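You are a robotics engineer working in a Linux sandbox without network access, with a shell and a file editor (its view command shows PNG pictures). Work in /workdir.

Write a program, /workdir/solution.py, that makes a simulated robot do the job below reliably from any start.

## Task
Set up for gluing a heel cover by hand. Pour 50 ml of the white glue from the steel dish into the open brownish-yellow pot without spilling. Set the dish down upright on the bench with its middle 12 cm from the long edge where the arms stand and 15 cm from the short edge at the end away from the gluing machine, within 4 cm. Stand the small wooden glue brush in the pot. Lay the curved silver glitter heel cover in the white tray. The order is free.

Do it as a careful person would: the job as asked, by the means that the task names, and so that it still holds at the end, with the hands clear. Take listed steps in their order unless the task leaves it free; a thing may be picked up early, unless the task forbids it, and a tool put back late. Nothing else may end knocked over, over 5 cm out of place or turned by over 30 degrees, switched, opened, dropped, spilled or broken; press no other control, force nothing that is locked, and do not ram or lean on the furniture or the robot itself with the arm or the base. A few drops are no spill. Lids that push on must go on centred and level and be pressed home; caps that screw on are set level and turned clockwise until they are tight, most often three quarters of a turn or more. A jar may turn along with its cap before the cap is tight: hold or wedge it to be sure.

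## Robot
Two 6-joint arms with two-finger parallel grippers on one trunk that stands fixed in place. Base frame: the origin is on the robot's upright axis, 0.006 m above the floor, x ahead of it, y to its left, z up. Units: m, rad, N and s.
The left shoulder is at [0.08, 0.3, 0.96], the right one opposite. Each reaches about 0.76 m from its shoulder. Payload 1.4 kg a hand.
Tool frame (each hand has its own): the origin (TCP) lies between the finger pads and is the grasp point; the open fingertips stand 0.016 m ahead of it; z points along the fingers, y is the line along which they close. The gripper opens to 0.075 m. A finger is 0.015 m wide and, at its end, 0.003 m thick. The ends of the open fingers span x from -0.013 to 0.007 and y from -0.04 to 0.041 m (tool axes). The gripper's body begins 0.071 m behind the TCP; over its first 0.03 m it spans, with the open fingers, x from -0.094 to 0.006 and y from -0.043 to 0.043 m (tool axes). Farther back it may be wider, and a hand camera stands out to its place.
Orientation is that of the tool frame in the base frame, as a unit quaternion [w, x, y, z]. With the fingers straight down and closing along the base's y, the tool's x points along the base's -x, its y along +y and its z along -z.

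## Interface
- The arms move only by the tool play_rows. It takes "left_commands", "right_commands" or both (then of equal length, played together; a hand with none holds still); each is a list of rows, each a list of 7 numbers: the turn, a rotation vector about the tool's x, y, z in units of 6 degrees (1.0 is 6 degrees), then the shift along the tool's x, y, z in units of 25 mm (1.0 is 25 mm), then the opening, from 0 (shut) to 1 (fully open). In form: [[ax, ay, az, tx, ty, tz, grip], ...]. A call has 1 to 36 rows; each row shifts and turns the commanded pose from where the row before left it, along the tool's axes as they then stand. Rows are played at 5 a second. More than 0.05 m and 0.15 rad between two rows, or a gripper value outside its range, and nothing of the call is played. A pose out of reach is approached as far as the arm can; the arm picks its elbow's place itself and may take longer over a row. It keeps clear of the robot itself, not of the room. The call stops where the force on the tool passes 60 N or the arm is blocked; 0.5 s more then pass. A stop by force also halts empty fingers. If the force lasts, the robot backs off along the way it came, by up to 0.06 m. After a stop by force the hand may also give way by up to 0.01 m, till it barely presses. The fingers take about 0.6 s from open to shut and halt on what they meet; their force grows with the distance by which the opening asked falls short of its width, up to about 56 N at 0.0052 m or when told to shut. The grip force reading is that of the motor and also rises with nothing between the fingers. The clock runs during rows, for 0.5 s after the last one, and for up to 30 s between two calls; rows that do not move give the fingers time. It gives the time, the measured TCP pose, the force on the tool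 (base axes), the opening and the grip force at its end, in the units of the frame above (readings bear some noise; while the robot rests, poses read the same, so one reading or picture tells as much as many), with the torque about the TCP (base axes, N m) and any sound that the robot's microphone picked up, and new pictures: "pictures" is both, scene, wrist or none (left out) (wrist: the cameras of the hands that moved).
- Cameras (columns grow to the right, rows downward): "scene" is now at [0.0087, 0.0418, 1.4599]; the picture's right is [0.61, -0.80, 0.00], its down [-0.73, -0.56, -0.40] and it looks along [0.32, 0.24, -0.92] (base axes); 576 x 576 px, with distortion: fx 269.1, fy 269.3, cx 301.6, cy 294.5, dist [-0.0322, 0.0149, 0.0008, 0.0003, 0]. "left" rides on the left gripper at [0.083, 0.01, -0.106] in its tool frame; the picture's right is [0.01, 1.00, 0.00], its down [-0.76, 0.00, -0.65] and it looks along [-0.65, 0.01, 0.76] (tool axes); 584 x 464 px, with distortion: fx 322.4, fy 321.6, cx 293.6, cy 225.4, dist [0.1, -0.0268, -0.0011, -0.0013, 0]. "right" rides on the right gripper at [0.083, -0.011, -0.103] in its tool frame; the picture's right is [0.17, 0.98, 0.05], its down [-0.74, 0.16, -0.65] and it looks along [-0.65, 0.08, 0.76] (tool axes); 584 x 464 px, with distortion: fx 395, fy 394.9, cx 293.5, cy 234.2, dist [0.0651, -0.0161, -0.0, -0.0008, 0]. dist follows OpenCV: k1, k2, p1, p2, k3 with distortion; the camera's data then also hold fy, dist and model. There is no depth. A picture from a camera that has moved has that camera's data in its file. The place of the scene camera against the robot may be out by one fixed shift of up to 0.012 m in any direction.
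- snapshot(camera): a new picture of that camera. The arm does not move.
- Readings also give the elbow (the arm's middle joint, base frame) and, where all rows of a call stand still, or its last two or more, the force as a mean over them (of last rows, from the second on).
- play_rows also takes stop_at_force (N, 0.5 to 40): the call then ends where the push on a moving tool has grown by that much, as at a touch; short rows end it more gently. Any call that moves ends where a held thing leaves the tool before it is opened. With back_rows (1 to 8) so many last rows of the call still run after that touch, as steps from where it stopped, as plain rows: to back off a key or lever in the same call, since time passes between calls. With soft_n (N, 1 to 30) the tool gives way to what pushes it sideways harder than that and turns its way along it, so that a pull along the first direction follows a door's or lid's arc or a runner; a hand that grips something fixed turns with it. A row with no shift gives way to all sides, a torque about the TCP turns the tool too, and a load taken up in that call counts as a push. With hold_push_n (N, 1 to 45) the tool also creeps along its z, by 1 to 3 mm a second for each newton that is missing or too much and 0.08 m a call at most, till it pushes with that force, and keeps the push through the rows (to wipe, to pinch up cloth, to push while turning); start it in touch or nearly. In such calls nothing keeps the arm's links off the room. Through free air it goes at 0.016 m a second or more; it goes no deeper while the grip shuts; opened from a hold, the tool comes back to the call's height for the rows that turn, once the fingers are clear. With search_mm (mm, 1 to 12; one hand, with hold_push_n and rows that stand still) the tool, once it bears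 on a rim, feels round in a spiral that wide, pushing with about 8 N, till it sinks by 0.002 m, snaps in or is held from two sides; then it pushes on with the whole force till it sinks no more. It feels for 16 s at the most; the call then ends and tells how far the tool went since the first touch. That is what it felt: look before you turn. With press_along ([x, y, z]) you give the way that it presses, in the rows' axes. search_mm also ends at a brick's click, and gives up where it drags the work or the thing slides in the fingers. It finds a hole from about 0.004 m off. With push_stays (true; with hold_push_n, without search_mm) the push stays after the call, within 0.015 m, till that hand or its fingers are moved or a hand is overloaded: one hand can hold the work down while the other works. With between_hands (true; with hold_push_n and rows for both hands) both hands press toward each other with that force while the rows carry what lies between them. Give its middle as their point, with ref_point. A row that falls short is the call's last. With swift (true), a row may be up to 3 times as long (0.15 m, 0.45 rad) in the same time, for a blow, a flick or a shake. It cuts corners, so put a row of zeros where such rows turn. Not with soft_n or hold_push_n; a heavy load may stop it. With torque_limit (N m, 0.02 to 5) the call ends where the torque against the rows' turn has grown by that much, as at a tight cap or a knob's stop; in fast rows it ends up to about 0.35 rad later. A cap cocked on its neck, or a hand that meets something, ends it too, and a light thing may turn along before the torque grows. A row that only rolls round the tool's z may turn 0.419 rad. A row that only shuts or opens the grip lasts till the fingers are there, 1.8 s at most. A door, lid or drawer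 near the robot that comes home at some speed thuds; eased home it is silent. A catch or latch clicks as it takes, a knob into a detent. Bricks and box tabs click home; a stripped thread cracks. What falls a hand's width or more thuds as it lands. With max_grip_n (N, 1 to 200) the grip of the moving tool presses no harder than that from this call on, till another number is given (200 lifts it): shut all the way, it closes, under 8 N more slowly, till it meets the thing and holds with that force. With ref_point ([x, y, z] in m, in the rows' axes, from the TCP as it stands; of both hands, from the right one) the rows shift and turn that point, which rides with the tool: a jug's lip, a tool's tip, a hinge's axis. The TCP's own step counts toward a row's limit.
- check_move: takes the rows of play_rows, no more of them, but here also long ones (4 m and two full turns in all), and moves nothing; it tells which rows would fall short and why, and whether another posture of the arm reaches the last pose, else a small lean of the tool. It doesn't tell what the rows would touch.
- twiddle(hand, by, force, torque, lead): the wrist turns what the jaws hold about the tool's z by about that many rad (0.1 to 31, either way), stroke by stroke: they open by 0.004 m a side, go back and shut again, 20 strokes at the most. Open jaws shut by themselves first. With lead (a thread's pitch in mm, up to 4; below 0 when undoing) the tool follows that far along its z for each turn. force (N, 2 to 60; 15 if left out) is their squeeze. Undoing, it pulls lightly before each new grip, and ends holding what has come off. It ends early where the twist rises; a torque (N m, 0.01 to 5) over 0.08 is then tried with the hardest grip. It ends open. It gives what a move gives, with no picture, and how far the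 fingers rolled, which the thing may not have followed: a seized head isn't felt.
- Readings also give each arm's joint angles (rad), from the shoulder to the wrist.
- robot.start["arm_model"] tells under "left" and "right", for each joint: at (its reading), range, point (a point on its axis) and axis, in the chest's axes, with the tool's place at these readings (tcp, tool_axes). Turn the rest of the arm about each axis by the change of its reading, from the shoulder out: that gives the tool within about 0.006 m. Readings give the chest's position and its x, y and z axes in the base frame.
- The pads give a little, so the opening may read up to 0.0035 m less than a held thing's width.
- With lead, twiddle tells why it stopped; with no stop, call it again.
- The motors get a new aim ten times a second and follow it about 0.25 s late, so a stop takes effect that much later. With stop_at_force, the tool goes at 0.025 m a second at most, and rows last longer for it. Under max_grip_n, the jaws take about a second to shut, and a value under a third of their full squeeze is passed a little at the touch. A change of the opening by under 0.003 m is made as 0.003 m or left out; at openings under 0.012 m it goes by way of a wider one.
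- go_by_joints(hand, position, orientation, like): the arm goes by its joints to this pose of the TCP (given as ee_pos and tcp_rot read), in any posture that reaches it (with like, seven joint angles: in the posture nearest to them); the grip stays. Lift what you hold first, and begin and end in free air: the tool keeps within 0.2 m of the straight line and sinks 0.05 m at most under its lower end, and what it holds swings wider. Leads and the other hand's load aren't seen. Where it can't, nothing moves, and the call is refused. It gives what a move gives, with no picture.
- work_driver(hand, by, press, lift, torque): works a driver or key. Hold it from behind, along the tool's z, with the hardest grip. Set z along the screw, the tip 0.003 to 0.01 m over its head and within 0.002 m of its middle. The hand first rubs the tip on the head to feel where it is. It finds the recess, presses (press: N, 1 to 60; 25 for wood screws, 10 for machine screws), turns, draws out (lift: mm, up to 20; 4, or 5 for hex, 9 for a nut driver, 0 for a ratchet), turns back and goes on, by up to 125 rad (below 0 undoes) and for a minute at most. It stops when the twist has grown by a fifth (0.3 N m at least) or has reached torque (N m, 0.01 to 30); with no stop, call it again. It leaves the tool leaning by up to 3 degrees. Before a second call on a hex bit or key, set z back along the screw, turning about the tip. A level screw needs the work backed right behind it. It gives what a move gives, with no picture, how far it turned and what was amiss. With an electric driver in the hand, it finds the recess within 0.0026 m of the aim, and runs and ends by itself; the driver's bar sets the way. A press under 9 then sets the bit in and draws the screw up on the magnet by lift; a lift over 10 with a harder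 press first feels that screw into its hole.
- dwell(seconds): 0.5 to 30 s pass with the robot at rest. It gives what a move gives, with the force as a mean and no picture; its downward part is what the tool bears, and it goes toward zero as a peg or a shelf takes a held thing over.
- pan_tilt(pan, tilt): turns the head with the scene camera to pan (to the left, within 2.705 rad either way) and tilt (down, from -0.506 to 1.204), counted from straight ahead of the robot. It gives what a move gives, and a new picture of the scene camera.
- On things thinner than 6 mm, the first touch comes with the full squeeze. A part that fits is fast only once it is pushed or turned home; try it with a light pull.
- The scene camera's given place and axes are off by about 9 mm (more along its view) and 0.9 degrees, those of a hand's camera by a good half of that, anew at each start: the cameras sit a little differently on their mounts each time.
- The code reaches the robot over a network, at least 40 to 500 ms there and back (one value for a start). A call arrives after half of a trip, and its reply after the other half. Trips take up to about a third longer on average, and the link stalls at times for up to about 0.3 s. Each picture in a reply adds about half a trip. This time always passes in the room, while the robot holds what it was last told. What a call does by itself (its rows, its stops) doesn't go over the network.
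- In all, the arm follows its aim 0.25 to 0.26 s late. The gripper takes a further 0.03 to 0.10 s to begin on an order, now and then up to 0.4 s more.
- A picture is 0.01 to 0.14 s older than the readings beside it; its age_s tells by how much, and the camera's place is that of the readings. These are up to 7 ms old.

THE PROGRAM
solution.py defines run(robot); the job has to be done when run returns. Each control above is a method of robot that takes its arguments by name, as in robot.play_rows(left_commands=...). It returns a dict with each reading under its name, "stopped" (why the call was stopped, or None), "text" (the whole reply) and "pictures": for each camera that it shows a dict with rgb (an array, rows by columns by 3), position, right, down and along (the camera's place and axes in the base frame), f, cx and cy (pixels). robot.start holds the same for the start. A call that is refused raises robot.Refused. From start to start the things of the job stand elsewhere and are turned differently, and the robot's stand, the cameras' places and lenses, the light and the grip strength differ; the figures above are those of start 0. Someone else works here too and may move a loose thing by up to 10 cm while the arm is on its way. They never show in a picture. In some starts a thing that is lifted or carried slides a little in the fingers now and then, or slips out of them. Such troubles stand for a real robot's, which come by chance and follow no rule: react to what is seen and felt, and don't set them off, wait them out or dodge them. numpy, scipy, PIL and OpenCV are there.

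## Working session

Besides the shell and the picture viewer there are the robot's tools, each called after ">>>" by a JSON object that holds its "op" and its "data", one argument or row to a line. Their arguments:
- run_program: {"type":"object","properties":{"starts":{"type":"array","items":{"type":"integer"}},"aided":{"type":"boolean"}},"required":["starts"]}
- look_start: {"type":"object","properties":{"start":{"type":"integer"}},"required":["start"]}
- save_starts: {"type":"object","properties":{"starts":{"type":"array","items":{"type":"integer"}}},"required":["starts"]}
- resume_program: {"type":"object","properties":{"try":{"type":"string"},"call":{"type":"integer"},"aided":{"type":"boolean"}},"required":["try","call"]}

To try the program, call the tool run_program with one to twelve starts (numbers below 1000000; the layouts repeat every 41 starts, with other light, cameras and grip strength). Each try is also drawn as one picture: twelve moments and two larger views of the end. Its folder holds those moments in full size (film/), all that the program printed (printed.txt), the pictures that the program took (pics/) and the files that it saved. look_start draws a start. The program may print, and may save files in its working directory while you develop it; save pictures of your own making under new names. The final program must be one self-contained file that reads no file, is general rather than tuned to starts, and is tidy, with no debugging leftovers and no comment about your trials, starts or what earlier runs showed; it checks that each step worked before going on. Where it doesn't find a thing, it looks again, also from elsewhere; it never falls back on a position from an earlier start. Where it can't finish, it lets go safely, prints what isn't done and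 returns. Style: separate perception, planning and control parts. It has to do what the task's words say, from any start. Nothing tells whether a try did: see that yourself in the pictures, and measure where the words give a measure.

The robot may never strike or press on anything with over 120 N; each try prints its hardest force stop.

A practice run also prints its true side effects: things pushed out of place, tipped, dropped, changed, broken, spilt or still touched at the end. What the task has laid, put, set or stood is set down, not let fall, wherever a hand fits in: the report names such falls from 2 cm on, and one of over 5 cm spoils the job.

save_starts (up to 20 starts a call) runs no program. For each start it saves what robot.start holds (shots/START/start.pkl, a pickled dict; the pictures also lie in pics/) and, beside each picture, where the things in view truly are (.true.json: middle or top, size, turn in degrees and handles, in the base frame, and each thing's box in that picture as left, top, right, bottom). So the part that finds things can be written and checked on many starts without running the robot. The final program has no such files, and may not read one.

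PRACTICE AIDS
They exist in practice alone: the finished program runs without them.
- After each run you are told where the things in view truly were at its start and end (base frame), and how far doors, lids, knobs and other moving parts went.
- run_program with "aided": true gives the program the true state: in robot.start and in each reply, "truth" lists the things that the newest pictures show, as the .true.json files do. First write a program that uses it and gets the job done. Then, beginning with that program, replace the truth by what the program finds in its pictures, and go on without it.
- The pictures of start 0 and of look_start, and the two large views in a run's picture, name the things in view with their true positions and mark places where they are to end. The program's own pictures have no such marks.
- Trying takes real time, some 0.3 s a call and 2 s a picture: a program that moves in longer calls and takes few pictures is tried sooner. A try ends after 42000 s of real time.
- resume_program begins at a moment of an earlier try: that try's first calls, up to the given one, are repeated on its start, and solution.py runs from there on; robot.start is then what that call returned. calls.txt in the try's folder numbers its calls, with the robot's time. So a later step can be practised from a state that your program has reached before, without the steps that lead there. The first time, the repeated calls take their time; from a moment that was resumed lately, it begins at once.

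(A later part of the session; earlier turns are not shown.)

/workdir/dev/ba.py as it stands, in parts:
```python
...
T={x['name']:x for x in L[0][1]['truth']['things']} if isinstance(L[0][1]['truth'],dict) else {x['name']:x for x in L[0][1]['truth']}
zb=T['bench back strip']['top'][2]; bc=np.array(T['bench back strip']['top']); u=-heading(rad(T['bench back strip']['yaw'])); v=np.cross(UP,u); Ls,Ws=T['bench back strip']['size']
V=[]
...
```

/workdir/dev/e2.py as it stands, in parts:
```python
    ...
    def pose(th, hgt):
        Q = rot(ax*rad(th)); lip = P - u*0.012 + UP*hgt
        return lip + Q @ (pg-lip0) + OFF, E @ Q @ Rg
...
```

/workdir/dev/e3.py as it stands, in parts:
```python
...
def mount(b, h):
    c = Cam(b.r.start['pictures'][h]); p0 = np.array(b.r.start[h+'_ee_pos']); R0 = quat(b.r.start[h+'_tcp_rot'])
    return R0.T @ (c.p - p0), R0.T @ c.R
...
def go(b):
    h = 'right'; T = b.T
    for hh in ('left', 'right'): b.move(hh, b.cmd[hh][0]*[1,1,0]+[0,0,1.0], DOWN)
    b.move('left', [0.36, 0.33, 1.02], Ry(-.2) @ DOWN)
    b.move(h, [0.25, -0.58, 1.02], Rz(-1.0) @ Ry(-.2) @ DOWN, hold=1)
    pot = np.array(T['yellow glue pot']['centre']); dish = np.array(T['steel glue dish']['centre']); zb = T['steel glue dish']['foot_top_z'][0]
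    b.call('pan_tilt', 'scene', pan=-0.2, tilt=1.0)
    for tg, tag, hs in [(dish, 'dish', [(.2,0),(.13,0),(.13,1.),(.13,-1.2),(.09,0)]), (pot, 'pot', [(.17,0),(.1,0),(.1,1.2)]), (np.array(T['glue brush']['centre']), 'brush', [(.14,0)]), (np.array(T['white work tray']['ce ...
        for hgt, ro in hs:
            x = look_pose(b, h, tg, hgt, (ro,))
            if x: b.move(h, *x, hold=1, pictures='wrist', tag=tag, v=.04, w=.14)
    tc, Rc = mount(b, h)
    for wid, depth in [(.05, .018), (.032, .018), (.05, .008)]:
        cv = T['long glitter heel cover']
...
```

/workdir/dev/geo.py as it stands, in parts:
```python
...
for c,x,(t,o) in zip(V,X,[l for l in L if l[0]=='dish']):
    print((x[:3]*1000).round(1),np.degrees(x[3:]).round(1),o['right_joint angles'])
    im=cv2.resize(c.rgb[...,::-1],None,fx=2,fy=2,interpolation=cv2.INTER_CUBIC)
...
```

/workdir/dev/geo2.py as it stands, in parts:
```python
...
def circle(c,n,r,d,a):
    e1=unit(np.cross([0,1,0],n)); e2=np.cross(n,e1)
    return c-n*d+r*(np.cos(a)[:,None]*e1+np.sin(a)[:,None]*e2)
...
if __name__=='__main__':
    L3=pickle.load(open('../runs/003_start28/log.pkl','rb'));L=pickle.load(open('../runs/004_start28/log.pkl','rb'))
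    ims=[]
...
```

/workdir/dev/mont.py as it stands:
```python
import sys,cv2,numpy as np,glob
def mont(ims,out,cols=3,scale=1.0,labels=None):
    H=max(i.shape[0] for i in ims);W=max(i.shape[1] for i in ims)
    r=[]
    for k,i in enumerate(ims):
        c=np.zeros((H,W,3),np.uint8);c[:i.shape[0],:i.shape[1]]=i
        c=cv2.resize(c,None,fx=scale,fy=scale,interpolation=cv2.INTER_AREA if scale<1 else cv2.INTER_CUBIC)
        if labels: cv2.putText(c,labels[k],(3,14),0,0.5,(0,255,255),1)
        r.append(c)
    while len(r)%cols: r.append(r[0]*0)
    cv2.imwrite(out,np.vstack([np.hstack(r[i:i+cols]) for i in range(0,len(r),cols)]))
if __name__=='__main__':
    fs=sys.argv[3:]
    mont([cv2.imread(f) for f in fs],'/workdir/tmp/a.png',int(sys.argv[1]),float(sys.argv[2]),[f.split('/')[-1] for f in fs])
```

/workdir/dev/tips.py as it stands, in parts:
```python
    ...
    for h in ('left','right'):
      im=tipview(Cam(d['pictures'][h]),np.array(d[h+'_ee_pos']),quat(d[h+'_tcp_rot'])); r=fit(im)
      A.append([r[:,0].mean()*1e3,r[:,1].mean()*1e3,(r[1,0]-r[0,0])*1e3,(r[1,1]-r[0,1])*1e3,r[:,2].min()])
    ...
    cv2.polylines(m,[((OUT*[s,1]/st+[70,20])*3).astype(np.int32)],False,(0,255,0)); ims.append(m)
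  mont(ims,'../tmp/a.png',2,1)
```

View /workdir/tmp/a.png

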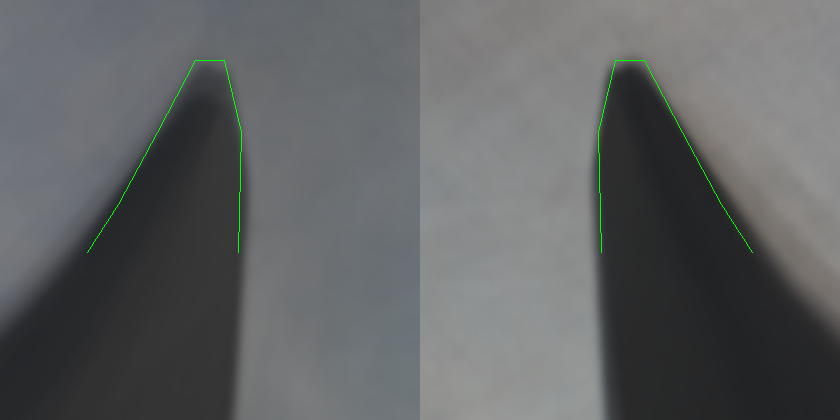

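View /workdir/tmp/b.png

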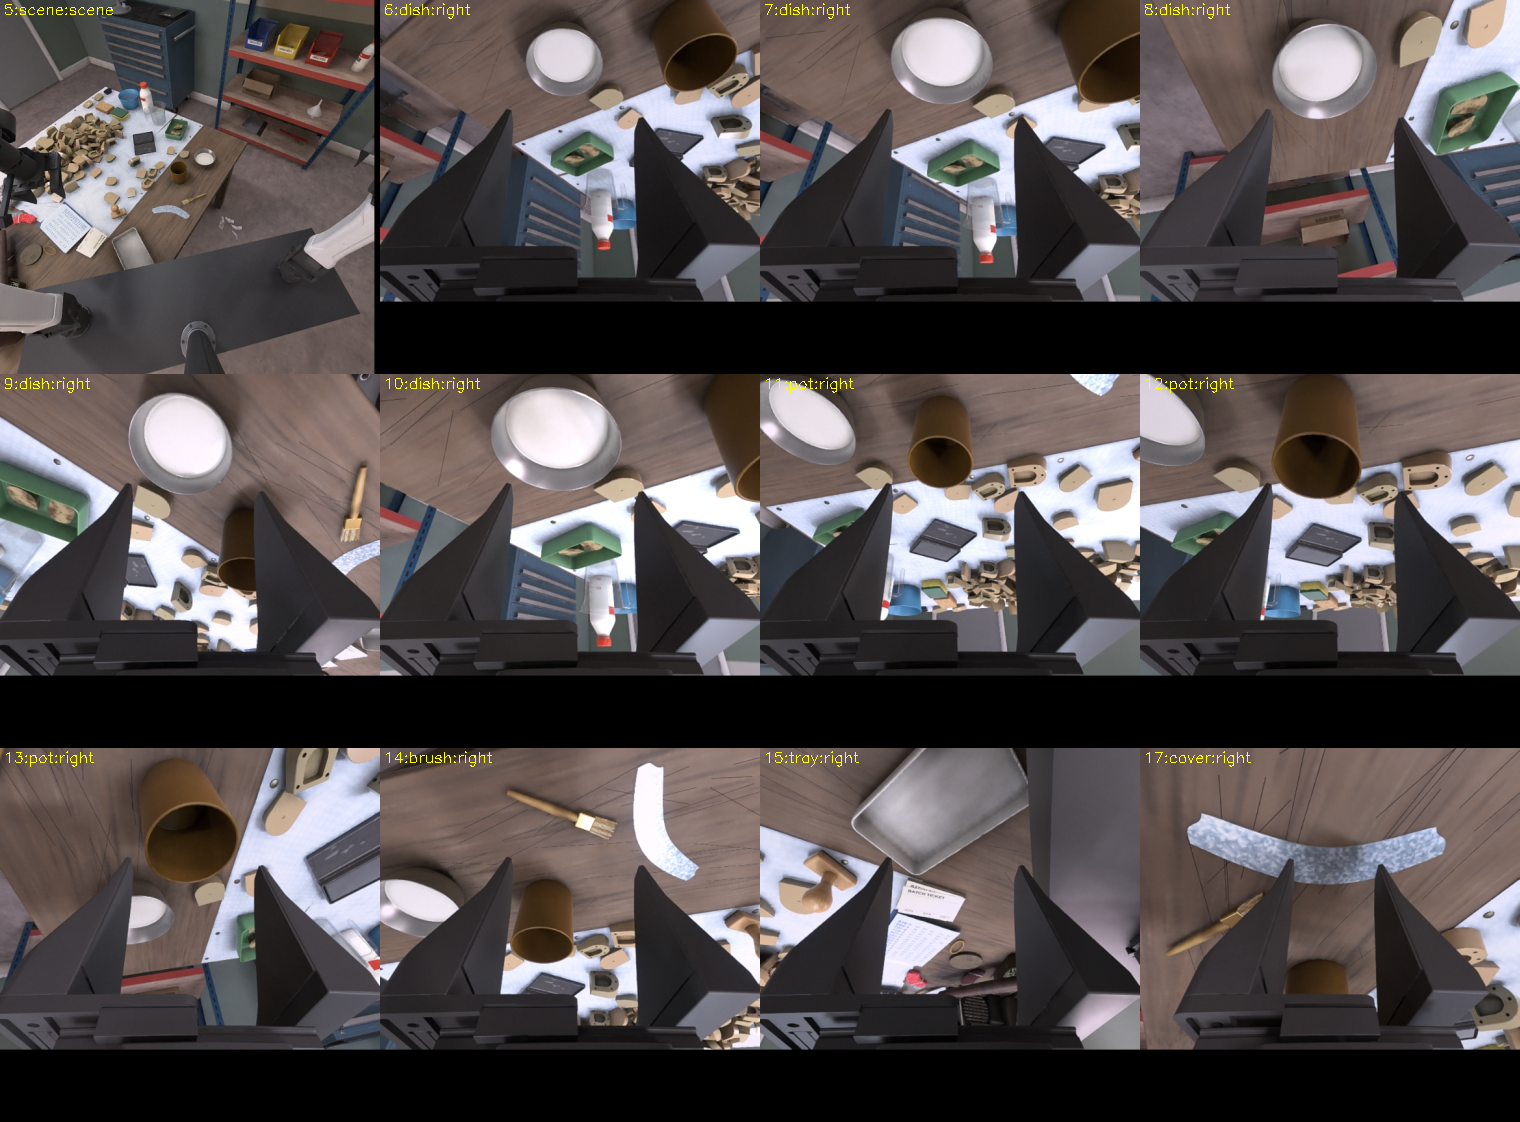

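```bash
mkdir -p /workdir/src && cd /workdir/src && cat > 00_head.py <<'E'
"""Sets up a bench for gluing a heel cover.

The right hand lays the cover in the tray, pours 50 ml of glue from the dish
into the pot, sets the dish down by the bench's corner and stands the brush in
the pot.  The head camera finds things roughly, the hand cameras measure them.

Parts: geometry, perception, planning, control, and the job that joins them.
"""
import copy
import itertools
import math
from collections import namedtuple
from math import radians

import cv2
import numpy as np
from scipy.optimize import brentq, least_squares
from scipy.spatial.transform import Rotation

# What the task asks for (ml, m).
POUR_ML = 50.0
GOAL_FROM_FRONT = 0.12
GOAL_FROM_END = 0.15

# Nominal shapes (m); their common scale is measured.
Shape = namedtuple("Shape", "top foot height wall depth")
DISH = Shape(top=0.0505, foot=0.0380, height=0.041, wall=0.0010, depth=0.0385)
POT = Shape(top=0.0360, foot=0.0330, height=0.085, wall=0.0020, depth=0.082)
TRAY_SIZE = np.array([0.170, 0.100, 0.030])
COVER_LENGTH = 0.160
BRUSH_LENGTH = 0.115
BRUSH_RADIUS = 0.005
STRIP_WIDTH = 0.26      # bare wood between the bench's front edge and the mat


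class Trouble(Exception):
    """A step could not be done as planned."""


# =============================================================================
# Geometry
# =============================================================================
UP = np.array([0.0, 0.0, 1.0])
FLAT = np.array([1.0, 1.0, 0.0])
FINGERS_DOWN = np.diag([-1.0, 1.0, -1.0])


def unit(v):
    return np.asarray(v, float) / np.linalg.norm(v, axis=-1, keepdims=True)


def turn(vector):
    """Rotation matrix of a rotation vector."""
    return cv2.Rodrigues(np.asarray(vector, float))[0]


def turn_vector(matrix):
    return Rotation.from_matrix(matrix).as_rotvec()


def turn_x(angle):
    return turn([angle, 0, 0])


def turn_y(angle):
    return turn([0, angle, 0])


def turn_z(angle):
    return turn([0, 0, angle])


def angle_between(a, b):
    return math.atan2(np.linalg.norm(np.cross(a, b)), np.dot(a, b))


def turn_onto(a, b):
    """The least rotation that takes direction a to direction b."""
    axis = np.cross(a, b)
    return turn(axis / max(np.linalg.norm(axis), 1e-12) * angle_between(a, b))


def heading(angle):
    return np.array([math.cos(angle), math.sin(angle), 0.0])


def bearing(v):
    return math.atan2(v[1], v[0])


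def apart(a, b):
    """Horizontal distance."""
    return math.hypot(a[0] - b[0], a[1] - b[1])


class Pose(namedtuple("Pose", "p R")):
    """A place and a set of axes."""

    def __matmul__(self, other):
        return Pose(self.p + self.R @ other.p, self.R @ other.R)

    def inverse(self):
        return Pose(-self.R.T @ self.p, self.R.T)

    def to_world(self, points):
        return np.asarray(points, float) @ self.R.T + self.p

    def to_local(self, points):
        return (np.asarray(points, float) - self.p) @ self.R

    def shifted(self, by):
        return Pose(self.p + by, self.R)

    def raised(self, by):
        return Pose(self.p + UP * by, self.R)

    def turned(self, rotation, about):
        return Pose(about + rotation @ (self.p - about), rotation @ self.R)

    def toward(self, other, share):
        return Pose(self.p + (other.p - self.p) * share,
                    self.R @ turn(turn_vector(self.R.T @ other.R) * share))

    def gap(self, other):
        """Distance and angle to another pose."""
        cosine = (np.trace(self.R.T @ other.R) - 1) / 2
        return np.linalg.norm(other.p - self.p), math.acos(min(1.0, max(-1.0, cosine)))


E
cat > 10_view.py <<'E'
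# =============================================================================
# Perception
# =============================================================================
def sample(image, pixels):
    pixels = np.asarray(pixels, np.float32)
    flat = pixels.reshape(-1, pixels.shape[-2], 2)
    values = cv2.remap(image, flat[..., 0], flat[..., 1], cv2.INTER_LINEAR,
                       borderMode=cv2.BORDER_REPLICATE)
    return values.reshape(pixels.shape[:-1] + image.shape[2:])


def blur(image, sigma):
    return cv2.GaussianBlur(np.asarray(image, np.float32), (0, 0), sigma)


def disc(radius):
    size = 2 * int(round(radius)) + 1
    return cv2.getStructuringElement(cv2.MORPH_ELLIPSE, (size, size))


def morph(mask, operation, radius):
    return cv2.morphologyEx(mask.astype(np.uint8), operation, disc(radius)) > 0


def blobs(mask, least):
    """The connected parts of a mask with at least so many cells, largest first."""
    count, labels, stats, _ = cv2.connectedComponentsWithStats(mask.astype(np.uint8))
    order = sorted(range(1, count), key=lambda i: -stats[i, cv2.CC_STAT_AREA])
    return [labels == i for i in order if stats[i, cv2.CC_STAT_AREA] >= least]


def tones(rgb):
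    """Lightness, redness and blueness as logarithms, so a colour cast is an offset."""
    log = np.log(np.asarray(rgb, np.float32) + 6)
    return np.stack([log[..., 1], log[..., 0] - log[..., 1], log[..., 2] - log[..., 1]], -1)


class View:
    """A picture with its camera's pose and lens."""

    def __init__(self, picture):
        self.rgb = np.ascontiguousarray(picture["rgb"], np.uint8)
        left, _, right = np.linalg.svd(np.array([picture[k] for k in ("right", "down", "along")]).T)
        self.pose = Pose(np.array(picture["position"], float), left @ right)
        self.lens = np.array([[picture["f"], 0, picture["cx"]],
                              [0, picture.get("fy", picture["f"]), picture["cy"]], [0, 0, 1.0]])
        self.dist = np.array(picture.get("dist", np.zeros(5)), float)
        self.hidden = np.zeros(self.rgb.shape[:2], np.uint8)    # where the robot is in the way

    def project(self, points):
        local = self.pose.to_local(points)
        depth = np.maximum(local[..., 2], 1e-3)
        x, y = local[..., 0] / depth, local[..., 1] / depth
        k1, k2, p1, p2, k3 = self.dist
        square = x * x + y * y
        r2 = np.minimum(square, 3.5)
        gain = 1 + r2 * (k1 + r2 * (k2 + r2 * k3))
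        near = square < 3.5
        u = x * gain + near * (2 * p1 * x * y + p2 * (r2 + 2 * x * x))
        v = y * gain + near * (p1 * (r2 + 2 * y * y) + 2 * p2 * x * y)
        pixels = np.stack([u, v], -1) * np.diag(self.lens)[:2] + self.lens[:2, 2]
        return np.clip(pixels, -5000, 5000)

    def rays(self, pixels):
        flat = cv2.undistortPoints(np.asarray(pixels, float).reshape(-1, 1, 2), self.lens, self.dist)
        return unit(np.c_[flat[:, 0], np.ones(len(flat))] @ self.pose.R.T)

    def shows(self, pixels):
        """Whether pixels lie in the picture and not behind the robot."""
        size = np.array(self.rgb.shape[1::-1])
        inside = ((pixels > 2) & (pixels < size - 3)).all(-1)
        return inside & (sample(self.hidden, pixels) == 0)

    def hide(self, points):
        """Mark the outline of a convex body as being in the way."""
        hull = cv2.convexHull(self.project(points).astype(np.int32))
        cv2.fillConvexPoly(self.hidden, hull, 255)

    def at_height(self, point, z):
        """Where the line of sight through a point meets the height z."""
        ray = point - self.pose.p
        return self.pose.p + ray * (z - self.pose.p[2]) / ray[2]


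# ---- the fingertips ---------------------------------------------------------
TIP_AHEAD = 0.016
TIP_CORNER = np.array([0.004, 0.0018, TIP_AHEAD])   # in tool axes, beyond half the opening
FINGER_EDGE = np.array([(-2.4, 16), (-2.6, 6), (-1.2, 0), (1.2, 0), (4.4, 6), (7.6, 12),
                        (10.2, 16), (16, 24), (-2.4, 24)]) * 1e-3


def find_fingertip(view, tool, opening, side):
    """The pixel at which one finger ends, or None."""
    cell = 0.00025
    corner = TIP_CORNER * [1, side, 1] + [0, side * opening / 2, 0]
    across, back = np.meshgrid(np.arange(-120, 120) * cell, np.arange(-90, 150) * cell)
    grid = corner + across[..., None] * [0, side, 0] + back[..., None] * unit([-0.82, 0, -0.57])
    pixels = view.project(tool.to_world(grid))
    light = np.log(blur(sample(view.rgb, pixels).max(2), 1.2) + 8)
    slope = [cv2.Sobel(light, -1, 1, 0), cv2.Sobel(light, -1, 0, 1)]
    slope = [s / (np.hypot(*slope) + 0.25) for s in slope]
    finger = np.ones((70, 100), np.float32)
    cv2.fillPoly(finger, [np.round(FINGER_EDGE / cell + [50, 10]).astype(np.int32)], 0.0)
    edge = [cv2.Sobel(blur(finger, 1.2), -1, 1, 0), cv2.Sobel(blur(finger, 1.2), -1, 0, 1)]
    match = sum(cv2.matchTemplate(s, e, cv2.TM_CCORR) for s, e in zip(slope, edge))
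    row, column = np.add(np.unravel_index(match.argmax(), match.shape), (10, 50))
    # From inside the finger, follow the dark run outward until it ends.
    row, column = row + 40, column + 5
    dark = np.median(light[row - 4:row + 12, column - 4:column + 4])
    bright = np.percentile(light[max(row - 65, 0):row - 42, column - 20:column + 10], 30)
    if bright - dark < 0.25:
        return None
    body = morph(light < math.log((math.exp(dark) + math.exp(bright)) / 2), cv2.MORPH_OPEN, 3)
    body[row + 12:], body[:, :column - 30], body[:, column + 35:] = False, False, False
    part = next((b for b in blobs(body, 200) if b[row:row + 12, column].any()), None)
    if part is None:
        return None
    rows, columns = np.nonzero(part)
    end = rows < rows.min() + 4
    if np.ptp(columns[rows < rows.min() + 12]) > 30 or abs(rows.min() + 40 - row) > 28:
        return None
    return pixels[rows.min(), int(round(columns[end].mean()))]


def camera_offset(view, tool, opening):
    """How far a hand camera sits from its given place (tool axes), or None."""
    tips = [find_fingertip(view, tool, opening, side) for side in (-1, 1)]
    if any(tip is None for tip in tips):
        return None
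    corners = np.array([TIP_CORNER * [1, s, 1] + [0, s * opening / 2, 0] for s in (-1, 1)])
    fit = least_squares(lambda d: (view.project(tool.to_world(corners - d)) - tips).ravel(),
                        np.zeros(3), x_scale=0.001)
    return fit.x if abs(fit.fun).max() < 2.5 and np.linalg.norm(fit.x) < 0.018 else None


E
cat > 20_vessel.py <<'E'
# ---- the dish and the pot ---------------------------------------------------
RIM, SIDE, GLUE = range(3)      # kinds of edge


class Vessel:
    """An open, tapered, round vessel: the middle of its rim, its axis and its glue level."""

    def __init__(self, shape, scale, centre, axis=UP, level=None):
        self.shape, self.scale = shape, scale
        self.centre, self.axis = np.array(centre, float), unit(axis)
        self.level = level          # the glue's depth under the rim, at scale 1

    @property
    def radius(self):
        return self.shape.top * self.scale

    @property
    def height(self):
        return self.shape.height * self.scale

    @property
    def flare(self):
        return (self.shape.top - self.shape.foot) / self.shape.height

    @property
    def frame(self):
        return Pose(self.centre, turn_onto(UP, self.axis))

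    def but(self, **changes):
        other = copy.copy(self)
        other.__dict__.update(changes)
        return other

    def carried(self, pose):
        return self.but(centre=pose.to_world(self.centre), axis=pose.R @ self.axis)

    def rescaled(self, scale, eye):
        """The vessel of another size that looks the same from the eye."""
        return self.but(scale=scale, centre=eye + (self.centre - eye) * scale / self.scale)

    def wall(self, angle, depth, inset=0.0):
        """Points on the wall, by their angle round the axis and depth under the rim."""
        angle, depth = np.broadcast_arrays(angle, depth)
        radius = self.shape.top - inset - self.flare * depth
        local = np.stack([radius * np.cos(angle), radius * np.sin(angle), -depth], -1)
        return self.frame.to_world(local * self.scale)

    def hull(self, margin=0.0, count=16):
        angle = np.linspace(0, 2 * np.pi, count, endpoint=False)
        depth = np.array([-margin, self.shape.height / 2, self.shape.height + margin])
        return self.wall(angle[:, None], depth, -margin).reshape(-1, 3)

    def _under(self, surface):
        """ml under a surface, given as its height over the rim along one diameter."""
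        inner = self.shape.top - self.shape.wall
        x, y = np.meshgrid(*[np.linspace(-inner, inner, 121)] * 2)
        floor = np.maximum(-self.shape.depth, (np.hypot(x, y) - inner) / self.flare)
        return np.maximum(surface(x / inner) - floor, 0).mean() * (2 * inner * 121 / 120) ** 2 \
            * self.scale ** 3 * 1e6

    def content(self):
        """ml of glue in it."""
        return self._under(lambda x: -self.level)

    def capacity(self, tilt, head=0.0):
        """ml that stay in it at a tilt, if the glue stands `head` over the lip."""
        inner = self.shape.top - self.shape.wall
        return self._under(lambda x: (x - 1) * inner * math.tan(tilt) + head / math.cos(tilt))

    def edges(self, eye):
        """The edges seen from the eye: rows of kind, angle, depth and the way that the edge runs."""
        eye = self.frame.to_local(eye) / self.scale
        top, height = self.shape.top, self.shape.height
        angle = np.linspace(0, 2 * np.pi, 120, endpoint=False)
        out = np.c_[np.cos(angle), np.sin(angle)]
        facing = out @ eye[:2] - top - self.flare * eye[2]      # > 0 where the outside shows
        rows = [(RIM, a, 0, 0.01, 0) for a in (angle[facing < 0] if self.shape is POT else angle)]
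        if self.shape is POT and facing.max() > 0:
            rows += [(SIDE, a, height, 0.01, 0) for a in angle[facing > 0]]
            spread = math.acos((top + self.flare * eye[2]) / np.linalg.norm(eye[:2]))
            rows += [(SIDE, bearing(eye) + s * spread, d, 0, -s * 0.0004)
                     for s in (-1, 1) for d in np.linspace(0.05, 0.95, 18) * height]
        if self.level is not None and eye[2] > 0:
            shore = out * (top - self.shape.wall - self.flare * self.level)
            through = shore + (eye[:2] - shore) * self.level / (eye[2] + self.level)
            clear = np.linalg.norm(through, axis=1) < top - 0.004
            rows += [(GLUE, a, 0, 0.01, 0) for a in angle[clear]]
        return np.array(rows)

    def trace(self, view, edges, up=None):
        """Pixels and outward normals of edges; the glue lies square to `up`, else to the axis."""
        kind, angle, depth, by_angle, by_depth = edges.T
        angle, depth = np.r_[angle, angle + by_angle], np.r_[depth, depth + by_depth]
        glue = np.tile(kind == GLUE, 2)
        if glue.any():
            normal = UP if up is None else up @ self.frame.R
            lean = (normal[0] * np.cos(angle) + normal[1] * np.sin(angle)) / normal[2]
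            shore = (self.level + lean * (self.shape.top - self.shape.wall)) / (1 + lean * self.flare)
            depth = np.where(glue, shore, depth)
        here, ahead = np.split(view.project(self.wall(angle, depth, glue * self.shape.wall)), 2)
        along = unit(ahead - here)
        return here, np.c_[-along[:, 1], along[:, 0]]


class VesselFinder:
    """Fits a vessel's outline to the edges in a view."""

    def __init__(self, view):
        self.view = view
        self.tone = tones(blur(view.rgb, 0.6))
        self.colour = blur(view.rgb, 0.6) / 255

    def contrast(self, vessel, kind, pixels, normals, step):
        """How much the picture looks like each edge there, from 0 to 1."""
        inner = sample(self.colour, pixels - normals * step)
        outer = sample(self.colour, pixels + normals * step)
        change = inner - outer
        if vessel.shape is POT:
            rim = (change[..., 0] * 0.7 - change[..., 2]) * 2.5
        else:
            rim = np.linalg.norm(change, axis=-1) * 0.5 + abs(change[..., 0] - change[..., 2])
        value = np.maximum(np.where(kind == GLUE, change.mean(-1), rim), 0)
        return value / (value + 0.05) * self.view.shows(pixels)

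    def search(self, guess, reach, up):
        """Slide and size the outline in the picture to where it fits best."""
        view, eye = self.view, self.view.pose.p
        distance = np.linalg.norm(guess.centre - eye)
        edges = guess.edges(eye)[::3]
        pixels, normals = guess.trace(view, edges, up)
        middle = view.project(guess.centre)
        span = reach / distance * view.lens[0, 0]
        step = max(1.5, span / 22)
        shifts = np.array(list(itertools.product(np.arange(-span, span + step, step), repeat=2)))
        best = (-1, None, None)
        for size in np.linspace(-1, 1, 7) * min(0.09, reach / distance) + 1:
            moved = middle + (pixels - middle) * size + shifts[:, None]
            score = self.contrast(guess, edges[:, 0], moved, normals, step + 0.5).mean(1)
            score *= 0.5 + self.filled(guess, middle, size, shifts)
            if score.max() > best[0]:
                best = (score.max(), shifts[score.argmax()], size)
        return guess.but(centre=eye + view.rays(middle + best[1])[0] * distance / best[2])

    def filled(self, guess, middle, size, shifts):
        """The share of the outline's inside that has the vessel's colour."""
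        inside = guess.wall(np.linspace(0, 2 * np.pi, 12, endpoint=False), 0.0, guess.shape.top * 0.45)
        pixels = middle + (self.view.project(inside) - middle) * size + shifts[:, None]
        tone = sample(self.tone, pixels) - np.median(self.tone[self.view.hidden == 0], axis=0)
        if guess.shape is POT:
            return (tone[..., 2] < -0.4).mean(1)
        return ((tone[..., 0] > -0.1) & (tone[..., 2] > -0.15)).mean(1)

    def find(self, guess, reach=0.03, up=None, lean=radians(6)):
        """The vessel near a guess, or None.  Its axis may differ by about `lean`."""
        if not self.view.shows(self.view.project(guess.hull())).any():
            return None
        vessel = self.search(guess, reach, up)
        if reach > 0.012:
            vessel = self.search(vessel, 0.008, up)
        for width in (6, 5, 4, 3, 2, 2):
            edges = vessel.edges(self.view.pose.p)
            pixels, normals = vessel.trace(self.view, edges, up)
            shown = self.view.shows(pixels)
            offsets = np.arange(-width, width + 0.01, 0.125)
            strength = self.contrast(vessel, edges[:, 0], pixels + offsets[:, None, None] * normals,
                                     normals, 1.2)
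            peak = (strength * (1 - 0.15 * (offsets[:, None] / 6) ** 2)).argmax(0)
            good = shown & (strength.max(0) > 0.2) & (abs(offsets[peak]) < width - 0.2)
            if good.sum() < 30:
                return None
            seen = pixels + offsets[peak, None] * normals
            vessel, miss = self.settle(vessel, guess, lean, up, edges[good], seen[good], normals[good])
        vessel.support = (miss < 1.0).sum() / max(shown.sum(), 0.6 * len(edges))
        vessel.shore = (miss < 1.0)[edges[good, 0] == GLUE].sum() / 120
        return vessel if vessel.support > 0.5 else None

    def settle(self, vessel, guess, lean, up, edges, seen, normals):
        """The least-squares fit of a vessel to edge pixels, and how far it misses each."""
        axes = vessel.frame.R[:, :2]

        def changed(x):
            level = None if vessel.level is None else vessel.level + x[5] * 1e-3
            return vessel.but(centre=vessel.centre + x[:3] * 1e-3,
                              axis=unit(vessel.axis + axes @ x[3:5] * 0.01), level=level)

        def misses(x):
            return ((changed(x).trace(self.view, edges, up)[0] - seen) * normals).sum(1)

        def residuals(x):
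            miss = misses(x)
            return np.r_[miss / (1 + (miss / 0.7) ** 2) ** 0.375,
                         (changed(x).axis - guess.axis) / lean, x[5] * 0.02]

        x = least_squares(residuals, np.zeros(6), method="lm", max_nfev=100, xtol=1e-3).x
        return changed(x), abs(misses(x))

    def find_level(self, vessel, up=None):
        """The depth at which the glue's edge shows best on the wall."""
        levels = np.arange(0.3, 1.0, 0.01) * vessel.shape.depth
        scores = []
        for level in levels:
            trial = vessel.but(level=level)
            edges = trial.edges(self.view.pose.p)
            edges = edges[edges[:, 0] == GLUE]
            if len(edges) < 8:
                scores.append(0)
                continue
            pixels, normals = trial.trace(self.view, edges, up)
            scores.append(self.contrast(trial, edges[:, 0], pixels, normals, 1.5).sum() / (len(edges) + 20))
        return levels[np.argmax(scores)]

    def find_filled(self, guess, reach=0.03, up=None, lean=radians(6)):
        """As `find`, for a vessel whose glue level is not known."""
        found = []
        for level in (guess.level, None):
            vessel = self.find(guess.but(level=level), reach, up, lean)
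            if vessel is not None:
                found.append(self.find(vessel.but(level=self.find_level(vessel, up)), 0.003, up, lean))
        found = [v for v in found if v is not None and v.shore > 0.12]
        return max(found, key=lambda v: v.support, default=None)


E
cd ../dev; cat > lib.py <<'E'
import glob,pickle,json,sys,time
import numpy as np
np.set_printoptions(precision=4, suppress=True, linewidth=170)
for f in sorted(glob.glob('/workdir/src/[0-9]*.py')): exec(compile(open(f).read(),f,'exec'))
from mont import mont
def toolpose(o,h):
    l=o.get('last',o); q=l[h+'_tcp_rot']
    return Pose(np.array(l[h+'_ee_pos']),Rotation.from_quat([*q[1:],q[0]]).as_matrix())
def truth(s): return {t['name']:t for t in json.load(open(f'/workdir/shots/{s%41}/pics/000_scene.true.json'))['things']}
def load(r): return pickle.load(open(glob.glob(f'/workdir/runs/{r}')[0]+'/log.pkl','rb'))
def draw(view,vs,up=None,k=2,crop=None):
    im=cv2.resize(view.rgb[...,::-1],None,fx=k,fy=k,interpolation=cv2.INTER_CUBIC); P=[]
    for v in vs:
        if v is None: continue
        e=v.edges(view.pose.p); px,n=v.trace(view,e,up); P.append(px)
        for p,kk in zip(px[::2],e[::2,0]): cv2.circle(im,tuple(((p+.5)*k-.5).round().astype(int)),1,[(0,255,0),(255,0,0),(0,0,255)][int(kk)],-1)
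    if crop and P:
        P=np.vstack(P); c=(P.min(0)+P.max(0))/2*k; w=int(np.ptp(P,axis=0).max()*k*1.2); im=cv2.resize(cv2.getRectSubPix(im,(w,w),tuple(map(float,c.round()))),(crop,crop),interpolation=cv2.INTER_AREA)
    elif crop: im=cv2.resize(im,(crop,crop),interpolation=cv2.INTER_AREA)
    return im
E
cat > t_tips.py <<'E'
from lib import *
A={'left':[],'right':[]}
for s in range(40):
    d=pickle.load(open(f'../shots/{s}/start.pkl','rb'))
    for h in A:
        x=camera_offset(View(d['pictures'][h]),toolpose(d,h),.075)
        if x is not None: A[h].append(x*1000)
for h in A: print(h,len(A[h]),np.mean(A[h],0),np.std(A[h],0))
for r in ['003*','005*t0','005*t9','005*21']:
    print(r,[None if (x:=camera_offset(View(o['pictures']['right']),toolpose(o,'right'),.075)) is None else (x*1000).round(1).tolist() for t,o in load(r) if 'right' in (o.get('pictures') or {}) and o['right_grip_width']>.074])
E
python3 t_tips.py
cat > t_ves.py <<'E'
from lib import *
ims=[]
for r,s,n in [('003*',28,99),('005*t0',0,10),('005*t9',9,14),('005*21',21,10)]:
    T=truth(s); sc=T['bench back strip']['size'][0]/1.32; L=[(t,o) for t,o in load(r)[:n+1] if t in('dish','pot')]
    off=np.median([x for t,o in L if (x:=camera_offset(View(o['pictures']['right']),toolpose(o,'right'),.075)) is not None],0)
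    print(r,sc)
    for t,o in L:
        v=View(o['pictures']['right']); tool=toolpose(o,'right'); v.pose=v.pose.shifted(tool.R@off)
        d=T['steel glue dish' if t=='dish' else 'yellow glue pot']; C=np.r_[d['centre'][:2],d['foot_top_z'][1]]
        t0=time.time(); F=VesselFinder(v)
        x=F.find_filled(Vessel(DISH,sc,C,level=.022),.04) if t=='dish' else F.find(Vessel(POT,sc,C),.04)
        ims.append(draw(v,[x],crop=220))
        if x is None: print('none'); continue
        E=turn_onto(UP,x.axis); dp=C-tool.p-E.T@(x.centre-tool.p); az=o['right_joint angles'][0]
        print(t,'tilt(arm)',np.degrees(turn_z(-az)@turn_vector(E))[:2].round(1),'dp',(dp*1000).round(1),'dist %.3f'%np.linalg.norm(x.centre-v.pose.p),'sup %.2f'%x.support,'lev %.2f ml %.1f'%(x.level*1000,x.content()) if x.level else '',np.round(o['right_joint angles'],1),'%.1fs'%(time.time()-t0))
mont(ims,'../tmp/a.png',7,1)
E
python3 t_ves.py
```

```text
left 31 [-1.9855 -0.5056  0.4991] [4.3173 2.8143 4.5703]
right 9 [-1.4165 -1.1818  2.5598] [4.9307 3.5024 3.5716]
003* [None, None, [-4.4, -3.3, 6.5], [-4.4, -3.3, 6.5], [-4.4, -2.8, 6.5], [-4.5, -3.6, 6.5], None, None]
005*t0 [None, [1.8, 0.1, 3.5], [1.4, 0.3, 3.7], None, [1.4, 0.1, 3.2], None, None, None, [2.1, 0.2, 3.1], [1.5, 0.0, 3.8], None]
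005*t9 [None, [-7.6, -3.7, 4.6], None, None, None, [-7.0, -3.5, 4.0], [-6.8, -3.6, 4.6], None, None, [-6.6, -4.0, 4.2], None]
005*21 [None, None, [7.6, -8.9, 2.1], None, None, None, [7.9, -8.8, 1.8], [7.5, -8.9, 2.0], [7.5, -9.1, 1.5], None, None]
003* 0.9704545454545453
dish tilt(arm) [-2.3 -4.7] dp [ 2.6 -4.7 -3.8] dist 0.275 sup 0.93 lev 23.11 ml 71.2 [0.1 0.3 0.  1.8 1.  1.6 0.1] 0.9s
dish tilt(arm) [-2.3 -4.4] dp [-6.  -1.3  4.5] dist 0.150 sup 0.87 lev 22.37 ml 75.0 [0.1 1.2 0.  0.9 1.4 1.6 0. ] 1.0s
dish tilt(arm) [-1.7 -5.4] dp [ 0.9 -2.2  0.4] dist 0.156 sup 0.81 lev 22.15 ml 76.2 [0.1 0.7 0.  1.7 0.8 1.6 0. ] 1.2s
dish tilt(arm) [-1.9 -4.9] dp [ 0.1  1.4 -1.2] dist 0.166 sup 0.72 lev 22.26 ml 75.6 [0.  0.6 0.  1.8 0.7 1.6 0.8] 1.1s
dish tilt(arm) [-0.6 -4.9] dp [-0.3 -1.8 -9.7] dist 0.183 sup 0.80 lev 21.97 ml 77.1 [ 0.1  0.2  0.   2.5 -0.   1.6  0.1] 1.1s
dish tilt(arm) [-1.1 -5. ] dp [ 2.  -2.8 -0.4] dist 0.170 sup 0.76 lev 21.75 ml 78.3 [ 0.2  0.5  0.   1.8  0.8  1.6 -0.7] 1.3s
pot tilt(arm) [-1.5 -4.2] dp [  3.8 -12.7  -3.5] dist 0.191 sup 0.78  [ 0.6  0.4  0.   1.8  1.   1.6 -0.7] 0.4s
005*t0 1.0227272727272727
dish tilt(arm) [-1.9 -3.1] dp [ 3.1 -6.  -6.4] dist 0.327 sup 0.98 lev 24.93 ml 72.4 [0.1 0.7 0.  0.9 1.3 1.6 0. ] 0.8s
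dish tilt(arm) [-1.7 -3. ] dp [ 0.1 -3.7 -5.4] dist 0.243 sup 0.95 lev 24.72 ml 73.7 [0.1 1.  0.  0.7 1.3 1.6 0. ] 0.9s
dish tilt(arm) [-2.3 -3.1] dp [ 0.1 -3.  -5.8] dist 0.229 sup 0.96 lev 24.76 ml 73.4 [0.1 1.  0.  0.7 1.2 1.6 1. ] 0.7s
dish tilt(arm) [-2.1 -3.6] dp [ -8.4   6.2 -10.5] dist 0.237 sup 0.97 lev 24.76 ml 73.4 [0.1 1.1 0.  0.3 1.4 1.6 0.4] 1.2s
dish tilt(arm) [-2.7 -2.8] dp [ 0.1 -2.9 -5.4] dist 0.180 sup 0.98 lev 24.72 ml 73.7 [0.1 1.  0.  0.9 1.1 1.6 1.6] 0.8s
005*t9 0.9734848484848484
dish tilt(arm) [-0.1  1.9] dp [ 4.2 -2.2 -3. ] dist 0.316 sup 0.96 lev 22.70 ml 74.0 [0.2 0.8 0.  0.7 1.3 1.6 0. ] 0.7s
dish tilt(arm) [0.1 1.9] dp [ 1.4  0.9 -1.9] dist 0.240 sup 0.96 lev 22.53 ml 74.9 [0.2 1.  0.  0.8 1.1 1.6 0. ] 0.9s
dish tilt(arm) [0.2 1.7] dp [ 1.1 -0.  -1.9] dist 0.225 sup 0.95 lev 22.44 ml 75.4 [0.2 1.  0.  0.8 1.1 1.6 1. ] 0.8s
dish tilt(arm) [0.1 1.6] dp [ 1.1  0.1 -0.9] dist 0.226 sup 0.99 lev 22.71 ml 73.9 [ 0.3  1.   0.   0.8  1.1  1.6 -1.1] 0.9s
dish tilt(arm) [0.2 2. ] dp [-0.   2.3 -1.1] dist 0.187 sup 0.91 lev 22.26 ml 76.3 [0.2 1.1 0.  0.8 1.  1.6 0. ] 0.9s
pot tilt(arm) [0.7 1.6] dp [ 2.9  4.5 -4.3] dist 0.252 sup 0.86  [0.5 0.8 0.  0.8 1.3 1.6 0. ] 0.3s
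pot tilt(arm) [0.3 2.7] dp [-0.8  3.3 -3.2] dist 0.184 sup 0.83  [0.5 1.  0.  0.8 1.1 1.6 0. ] 0.3s
pot tilt(arm) [1.8 1.6] dp [-0.6  4.4 -2.3] dist 0.171 sup 0.66  [0.4 1.  0.  0.8 1.1 1.6 1.1] 0.4s
005*21 1.0
dish tilt(arm) [-1.5  0.4] dp [ 4.2 -6.1 -2.5] dist 0.328 sup 1.00 lev 21.51 ml 87.0 [0.  0.9 0.  0.6 1.4 1.6 0. ] 0.8s
dish tilt(arm) [-1.4  0.4] dp [ 2.4 -3.8 -1.4] dist 0.251 sup 0.97 lev 21.31 ml 88.2 [0.  1.  0.  0.7 1.2 1.6 0. ] 0.8s
dish tilt(arm) [-1.6  0.5] dp [ 1.8 -3.1 -1.2] dist 0.233 sup 0.97 lev 21.36 ml 87.9 [-0.   1.1  0.   0.6  1.2  1.6  1. ] 0.8s
dish tilt(arm) [-1.6  0.4] dp [ 3.7 -3.8 -1. ] dist 0.238 sup 0.98 lev 21.28 ml 88.3 [-0.   1.2  0.   0.3  1.3  1.6  0.7] 0.8s
dish tilt(arm) [-1.9  0.8] dp [ 1.2 -4.8 -0.2] dist 0.188 sup 0.97 lev 21.33 ml 88.1 [-0.   1.1  0.   0.7  1.1  1.6  1.8] 0.8s
```

View /workdir/tmp/a.png

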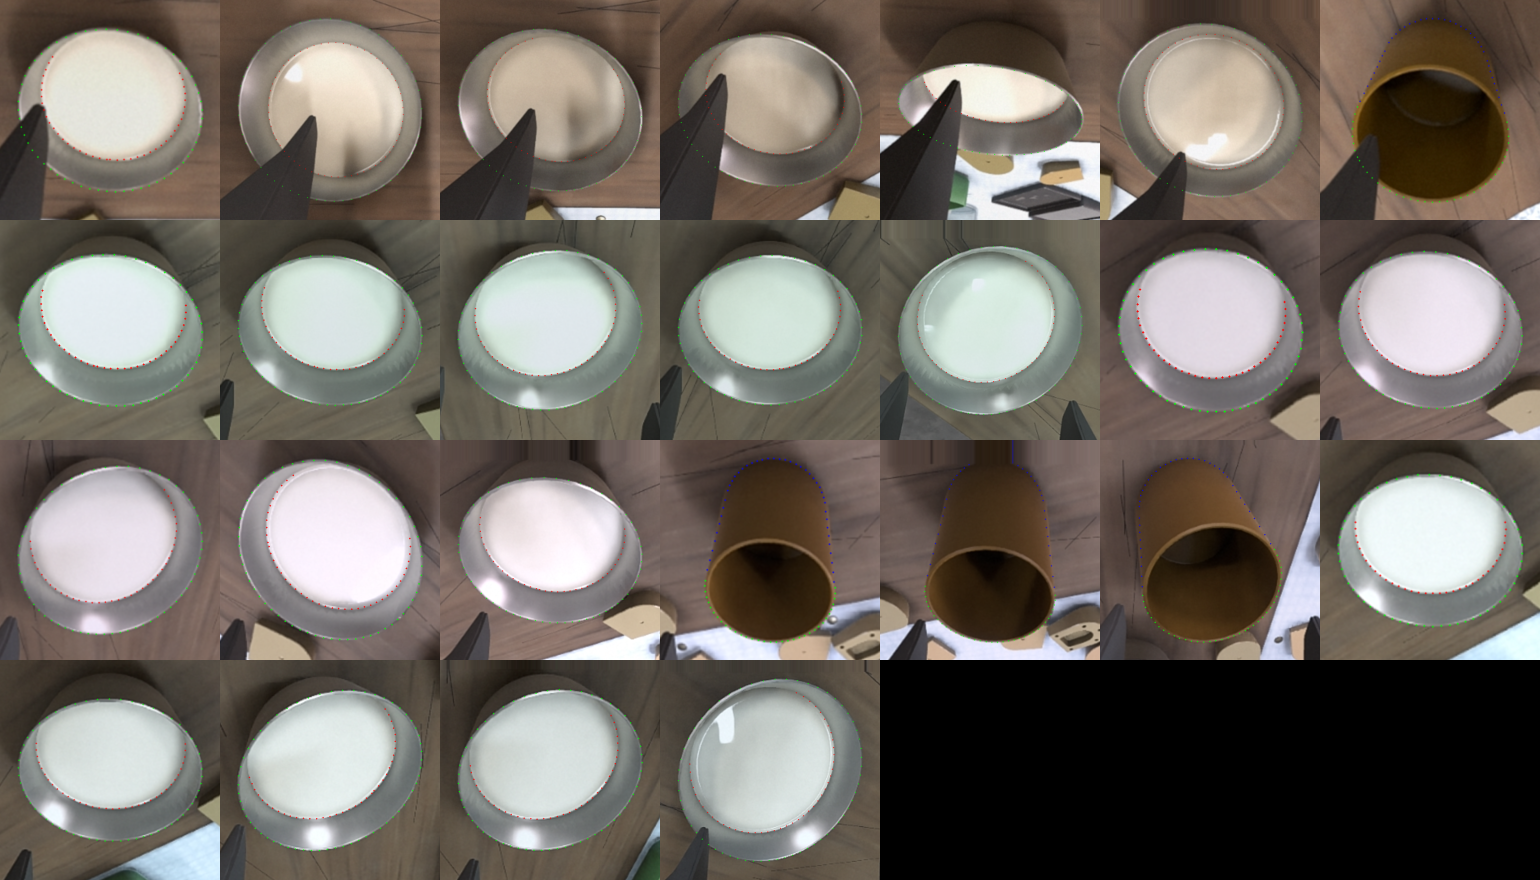

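```bash
cd /workdir/src && cat > 40_kin.py <<'E'
# =============================================================================
# Planning
# =============================================================================
class Kinematics:
    """Closed-form kinematics of one arm.

    Its angles are: swing, shoulder, elbow, wrist pitch, wrist yaw and roll.
    """

    def __init__(self, model, chest):
        used = [0, 1, 3, 4, 5, 6]
        point = np.array(model["point"])[used] + chest
        axis = np.array(model["axis"])[used]
        tool = Pose(np.array(model["tcp"]) + chest, np.array(model["tool_axes"]).T)
        wrist = point[4] + axis[4] * ((point[5] - point[4]) @ axis[4])
        self.base = np.r_[point[0, :2], point[1, 2]]
        self.lengths = [apart(point[0], point[1]), np.linalg.norm(point[2] - point[1]),
                        np.linalg.norm(point[3] - point[2]), np.linalg.norm(wrist - point[3])]
        self.wrist = tool.to_local(wrist)
        now = self.angles(tool)
        link = turn_z(now[0]) @ turn_y(now[1:4].sum())
        own_axes = [UP, link[:, 1], link[:, 1], link[:, 1], link[:, 0], tool.R[:, 2]]
        sign = np.sign((axis * own_axes).sum(1))
        room = np.array(model["range"])[used] - np.array(model["at"])[used, None]
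        self.low, self.high = np.sort(now[:, None] + sign[:, None] * room, axis=1).T
        self.low[2] = 0.2       # the elbow stays bent

    def angles(self, tool):
        offset, upper, fore, link = self.lengths
        x, y, z = tool.p + tool.R @ self.wrist - self.base
        swing = math.atan2(y, x)
        axes = turn_z(-swing) @ tool.R
        pitch = math.atan2(axes[0, 2], axes[2, 2]) % (2 * math.pi)
        out, rise = math.hypot(x, y) - offset - link * math.sin(pitch), z - link * math.cos(pitch)
        cosine = (out * out + rise * rise - upper ** 2 - fore ** 2) / (2 * upper * fore)
        if abs(cosine) > 1:
            return None
        elbow = math.acos(cosine)
        shoulder = math.atan2(out, rise) - math.atan2(fore * math.sin(elbow), upper + fore * cosine)
        return np.array([swing, shoulder, elbow, pitch - shoulder - elbow,
                         -math.asin(min(1.0, max(-1.0, axes[1, 2]))), math.atan2(axes[1, 0], axes[1, 1])])

    def joints(self, angles):
        """Where the shoulder, the elbow and the two wrist joints are."""
        slopes = np.r_[math.pi / 2, np.cumsum(angles[1:4])]
        out, rise = np.cumsum(self.lengths * np.sin(slopes)), np.cumsum(self.lengths * np.cos(slopes))
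        return self.base + out[:, None] * heading(angles[0]) + rise[:, None] * UP

    def tool(self, angles):
        axes = turn_z(angles[0]) @ turn_y(angles[1:4].sum()) @ turn_x(angles[4]) @ turn_z(angles[5])
        return Pose(self.joints(angles)[-1] - axes @ self.wrist, axes)

    def slack(self, tool):
        """How far (rad) the joint nearest its end is from it; below 0 if out of reach."""
        angles = self.angles(tool)
        return -1.0 if angles is None else min((angles - self.low).min(), (self.high - angles).min())


class ArmModel:
    """An arm's reach and bulk, and what has been learnt about the errors of its readings."""

    # Sections of a finger: z, x from, x to, thickness.
    FINGER = np.array([(0.016, -0.001, 0.007, 0.003), (-0.010, -0.016, 0.003, 0.012),
                       (-0.040, -0.042, -0.004, 0.028), (-0.071, -0.075, -0.011, 0.044)])

    def __init__(self, kinematics, mount):
        self.kinematics = kinematics
        self.mount = mount                  # the hand camera in the tool's frame, as given
        self.camera_shift = np.zeros(3)     # the error of that place
        self.droop = np.zeros(3)            # read against true orientation, in the arm's plane

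    def error(self, tool):
        swing = bearing(tool.to_world(self.kinematics.wrist) - self.kinematics.base)
        return turn(turn_z(swing) @ self.droop)

    def as_read(self, tool):
        return Pose(tool.p, self.error(tool) @ tool.R)

    def as_true(self, tool):
        return Pose(tool.p, self.error(tool).T @ tool.R)

    def learn_upright(self, tool, seen_up):
        """Correct the droop from how a plumb line appears with the tool at this pose."""
        swing = bearing(tool.to_world(self.kinematics.wrist) - self.kinematics.base)
        self.droop = self.droop + turn_z(-swing) @ turn_vector(turn_onto(UP, seen_up))

    def camera(self, tool):
        return tool @ self.mount.shifted(self.camera_shift)

    def slack(self, tool):
        return self.kinematics.slack(self.as_read(tool))

    def outward(self, point):
        return bearing(point - self.kinematics.base)

    def hand_hulls(self, opening, margin=0.002):
        """Convex parts that cover the fingers and the gripper's body (tool axes)."""
        hulls = [np.array(list(itertools.product((-0.094, 0.006), (-0.09, 0.09), (-0.069, -0.10))))]
        for side in (-1, 1):
            for pair in zip(self.FINGER, self.FINGER[1:]):
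                hulls.append(np.array([(x, side * (opening / 2 + y), z + margin) for z, a, b, thick in pair
                                       for x in (a - margin, b + margin) for y in (-margin, thick + margin)]))
        return hulls

    def hand_balls(self, opening):
        """Balls (x, y, z, radius in tool axes) that cover the hand but for the fingers' ends."""
        balls = [(-0.044, 0, -0.125, 0.036), (*(self.mount.p - self.mount.R[:, 2] * 0.01), 0.026),
                 (0.035, 0, -0.105, 0.018)]
        for side in (-1, 1):
            balls += [(-0.014, side * (opening / 2 + 0.008), -0.026, 0.014),
                      (-0.032, side * (opening / 2 + 0.018), -0.055, 0.023)]
            balls += [(x, side * 0.028, -0.087, 0.021) for x in (-0.078, -0.044, -0.010)]
        return np.array(balls)

    def balls(self, tool, opening):
        """Balls that cover the hand and the arm (base frame)."""
        hand = self.hand_balls(opening)
        hand[:, :3] = tool.to_world(hand[:, :3])
        angles = self.kinematics.angles(self.as_read(tool))
        if angles is None:
            return hand
        shoulder, elbow, pitch, wrist = self.kinematics.joints(angles)
        arm = np.vstack([np.linspace(shoulder, elbow, 6)[3:], np.linspace(elbow, pitch, 6)[1:], [wrist]])
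        return np.vstack([hand, np.c_[arm, np.full(len(arm), 0.048)]])


E
cd ../dev; cat > t_hand.py <<'E'
from lib import *
ims=[]
for s,h in [(5,'left'),(28,'right'),(28,'left'),(13,'right')]:
    d=pickle.load(open(f'../shots/{s}/start.pkl','rb'))
    tool=toolpose(d,h); k=Kinematics(d['arm_model'][h],np.array(d['chest position'])); m=ArmModel(k,tool.inverse()@View(d['pictures'][h]).pose)
    print(k.tool(k.angles(tool)).gap(tool),k.low,k.high)
    v=View(d['pictures']['scene']); im=cv2.resize((255*(v.rgb[...,::-1]/255)**.6).astype(np.uint8),None,fx=2,fy=2,interpolation=cv2.INTER_CUBIC)
    for b in m.balls(tool,.075):
        cv2.circle(im,tuple((v.project(b[:3])*2).astype(int)),int(2*b[3]*v.lens[0,0]/v.pose.to_local(b[:3])[2]),(0,255,0))
    c=v.project(tool.to_world([0,0,-.08]))*2; ims.append(cv2.getRectSubPix(im,(400,400),tuple(map(float,c))))
L=load('005*t9')
for i,op in [(11,.075),(17,.05)]:
    o=L[i][1]; v=View(o['pictures']['right']); tool=toolpose(o,'right'); v.pose=v.pose.shifted(tool.R@[-.007,-.0036,.0044])
    for hl in m.hand_hulls(op): v.hide(tool.to_world(hl))
    im=v.rgb[...,::-1].copy(); im[cv2.Canny(v.hidden,10,20)>0]=(0,255,0); ims.append(cv2.resize(im,(400,318),interpolation=cv2.INTER_AREA))
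for o in (L[5][1],pickle.load(open(f'../shots/22/start.pkl','rb'))):
    v=View(o['pictures']['scene']); x,y=np.meshgrid(np.arange(.5,-.5,-.0025),np.arange(.5,-.5,-.0025),indexing='ij')
    im=sample(v.rgb,v.project(np.stack([x,y,0*x+.895],-1)))[...,::-1].copy(); im[::40,::4]=(0,255,0); im[::4,::40]=(0,255,0); ims.append(im)
mont(ims,'../tmp/a.png',4,1)
E
python3 t_hand.py
```

```text
(np.float64(2.7755575615628914e-17), 0.0) [-3.0195 -1.5361  0.2    -1.2959 -1.5359 -2.0596] [2.5831 2.0593 2.8145 1.7759 1.5359 2.0594]
(np.float64(5.551115123125783e-17), 0.0) [-2.5832 -1.536   0.2    -1.2955 -1.5359 -2.0597] [3.0193 2.0594 2.8139 1.7763 1.5359 2.0593]
(np.float64(5.551115123125783e-17), 2.9802322387695312e-08) [-3.0193 -1.5362  0.2    -1.2956 -1.536  -2.0594] [2.5832 2.0591 2.8142 1.7762 1.5358 2.0596]
(np.float64(2.220446049250313e-16), 0.0) [-2.5831 -1.536   0.2    -1.2957 -1.536  -2.0595] [3.0194 2.0593 2.8143 1.7761 1.5358 2.0594]
```

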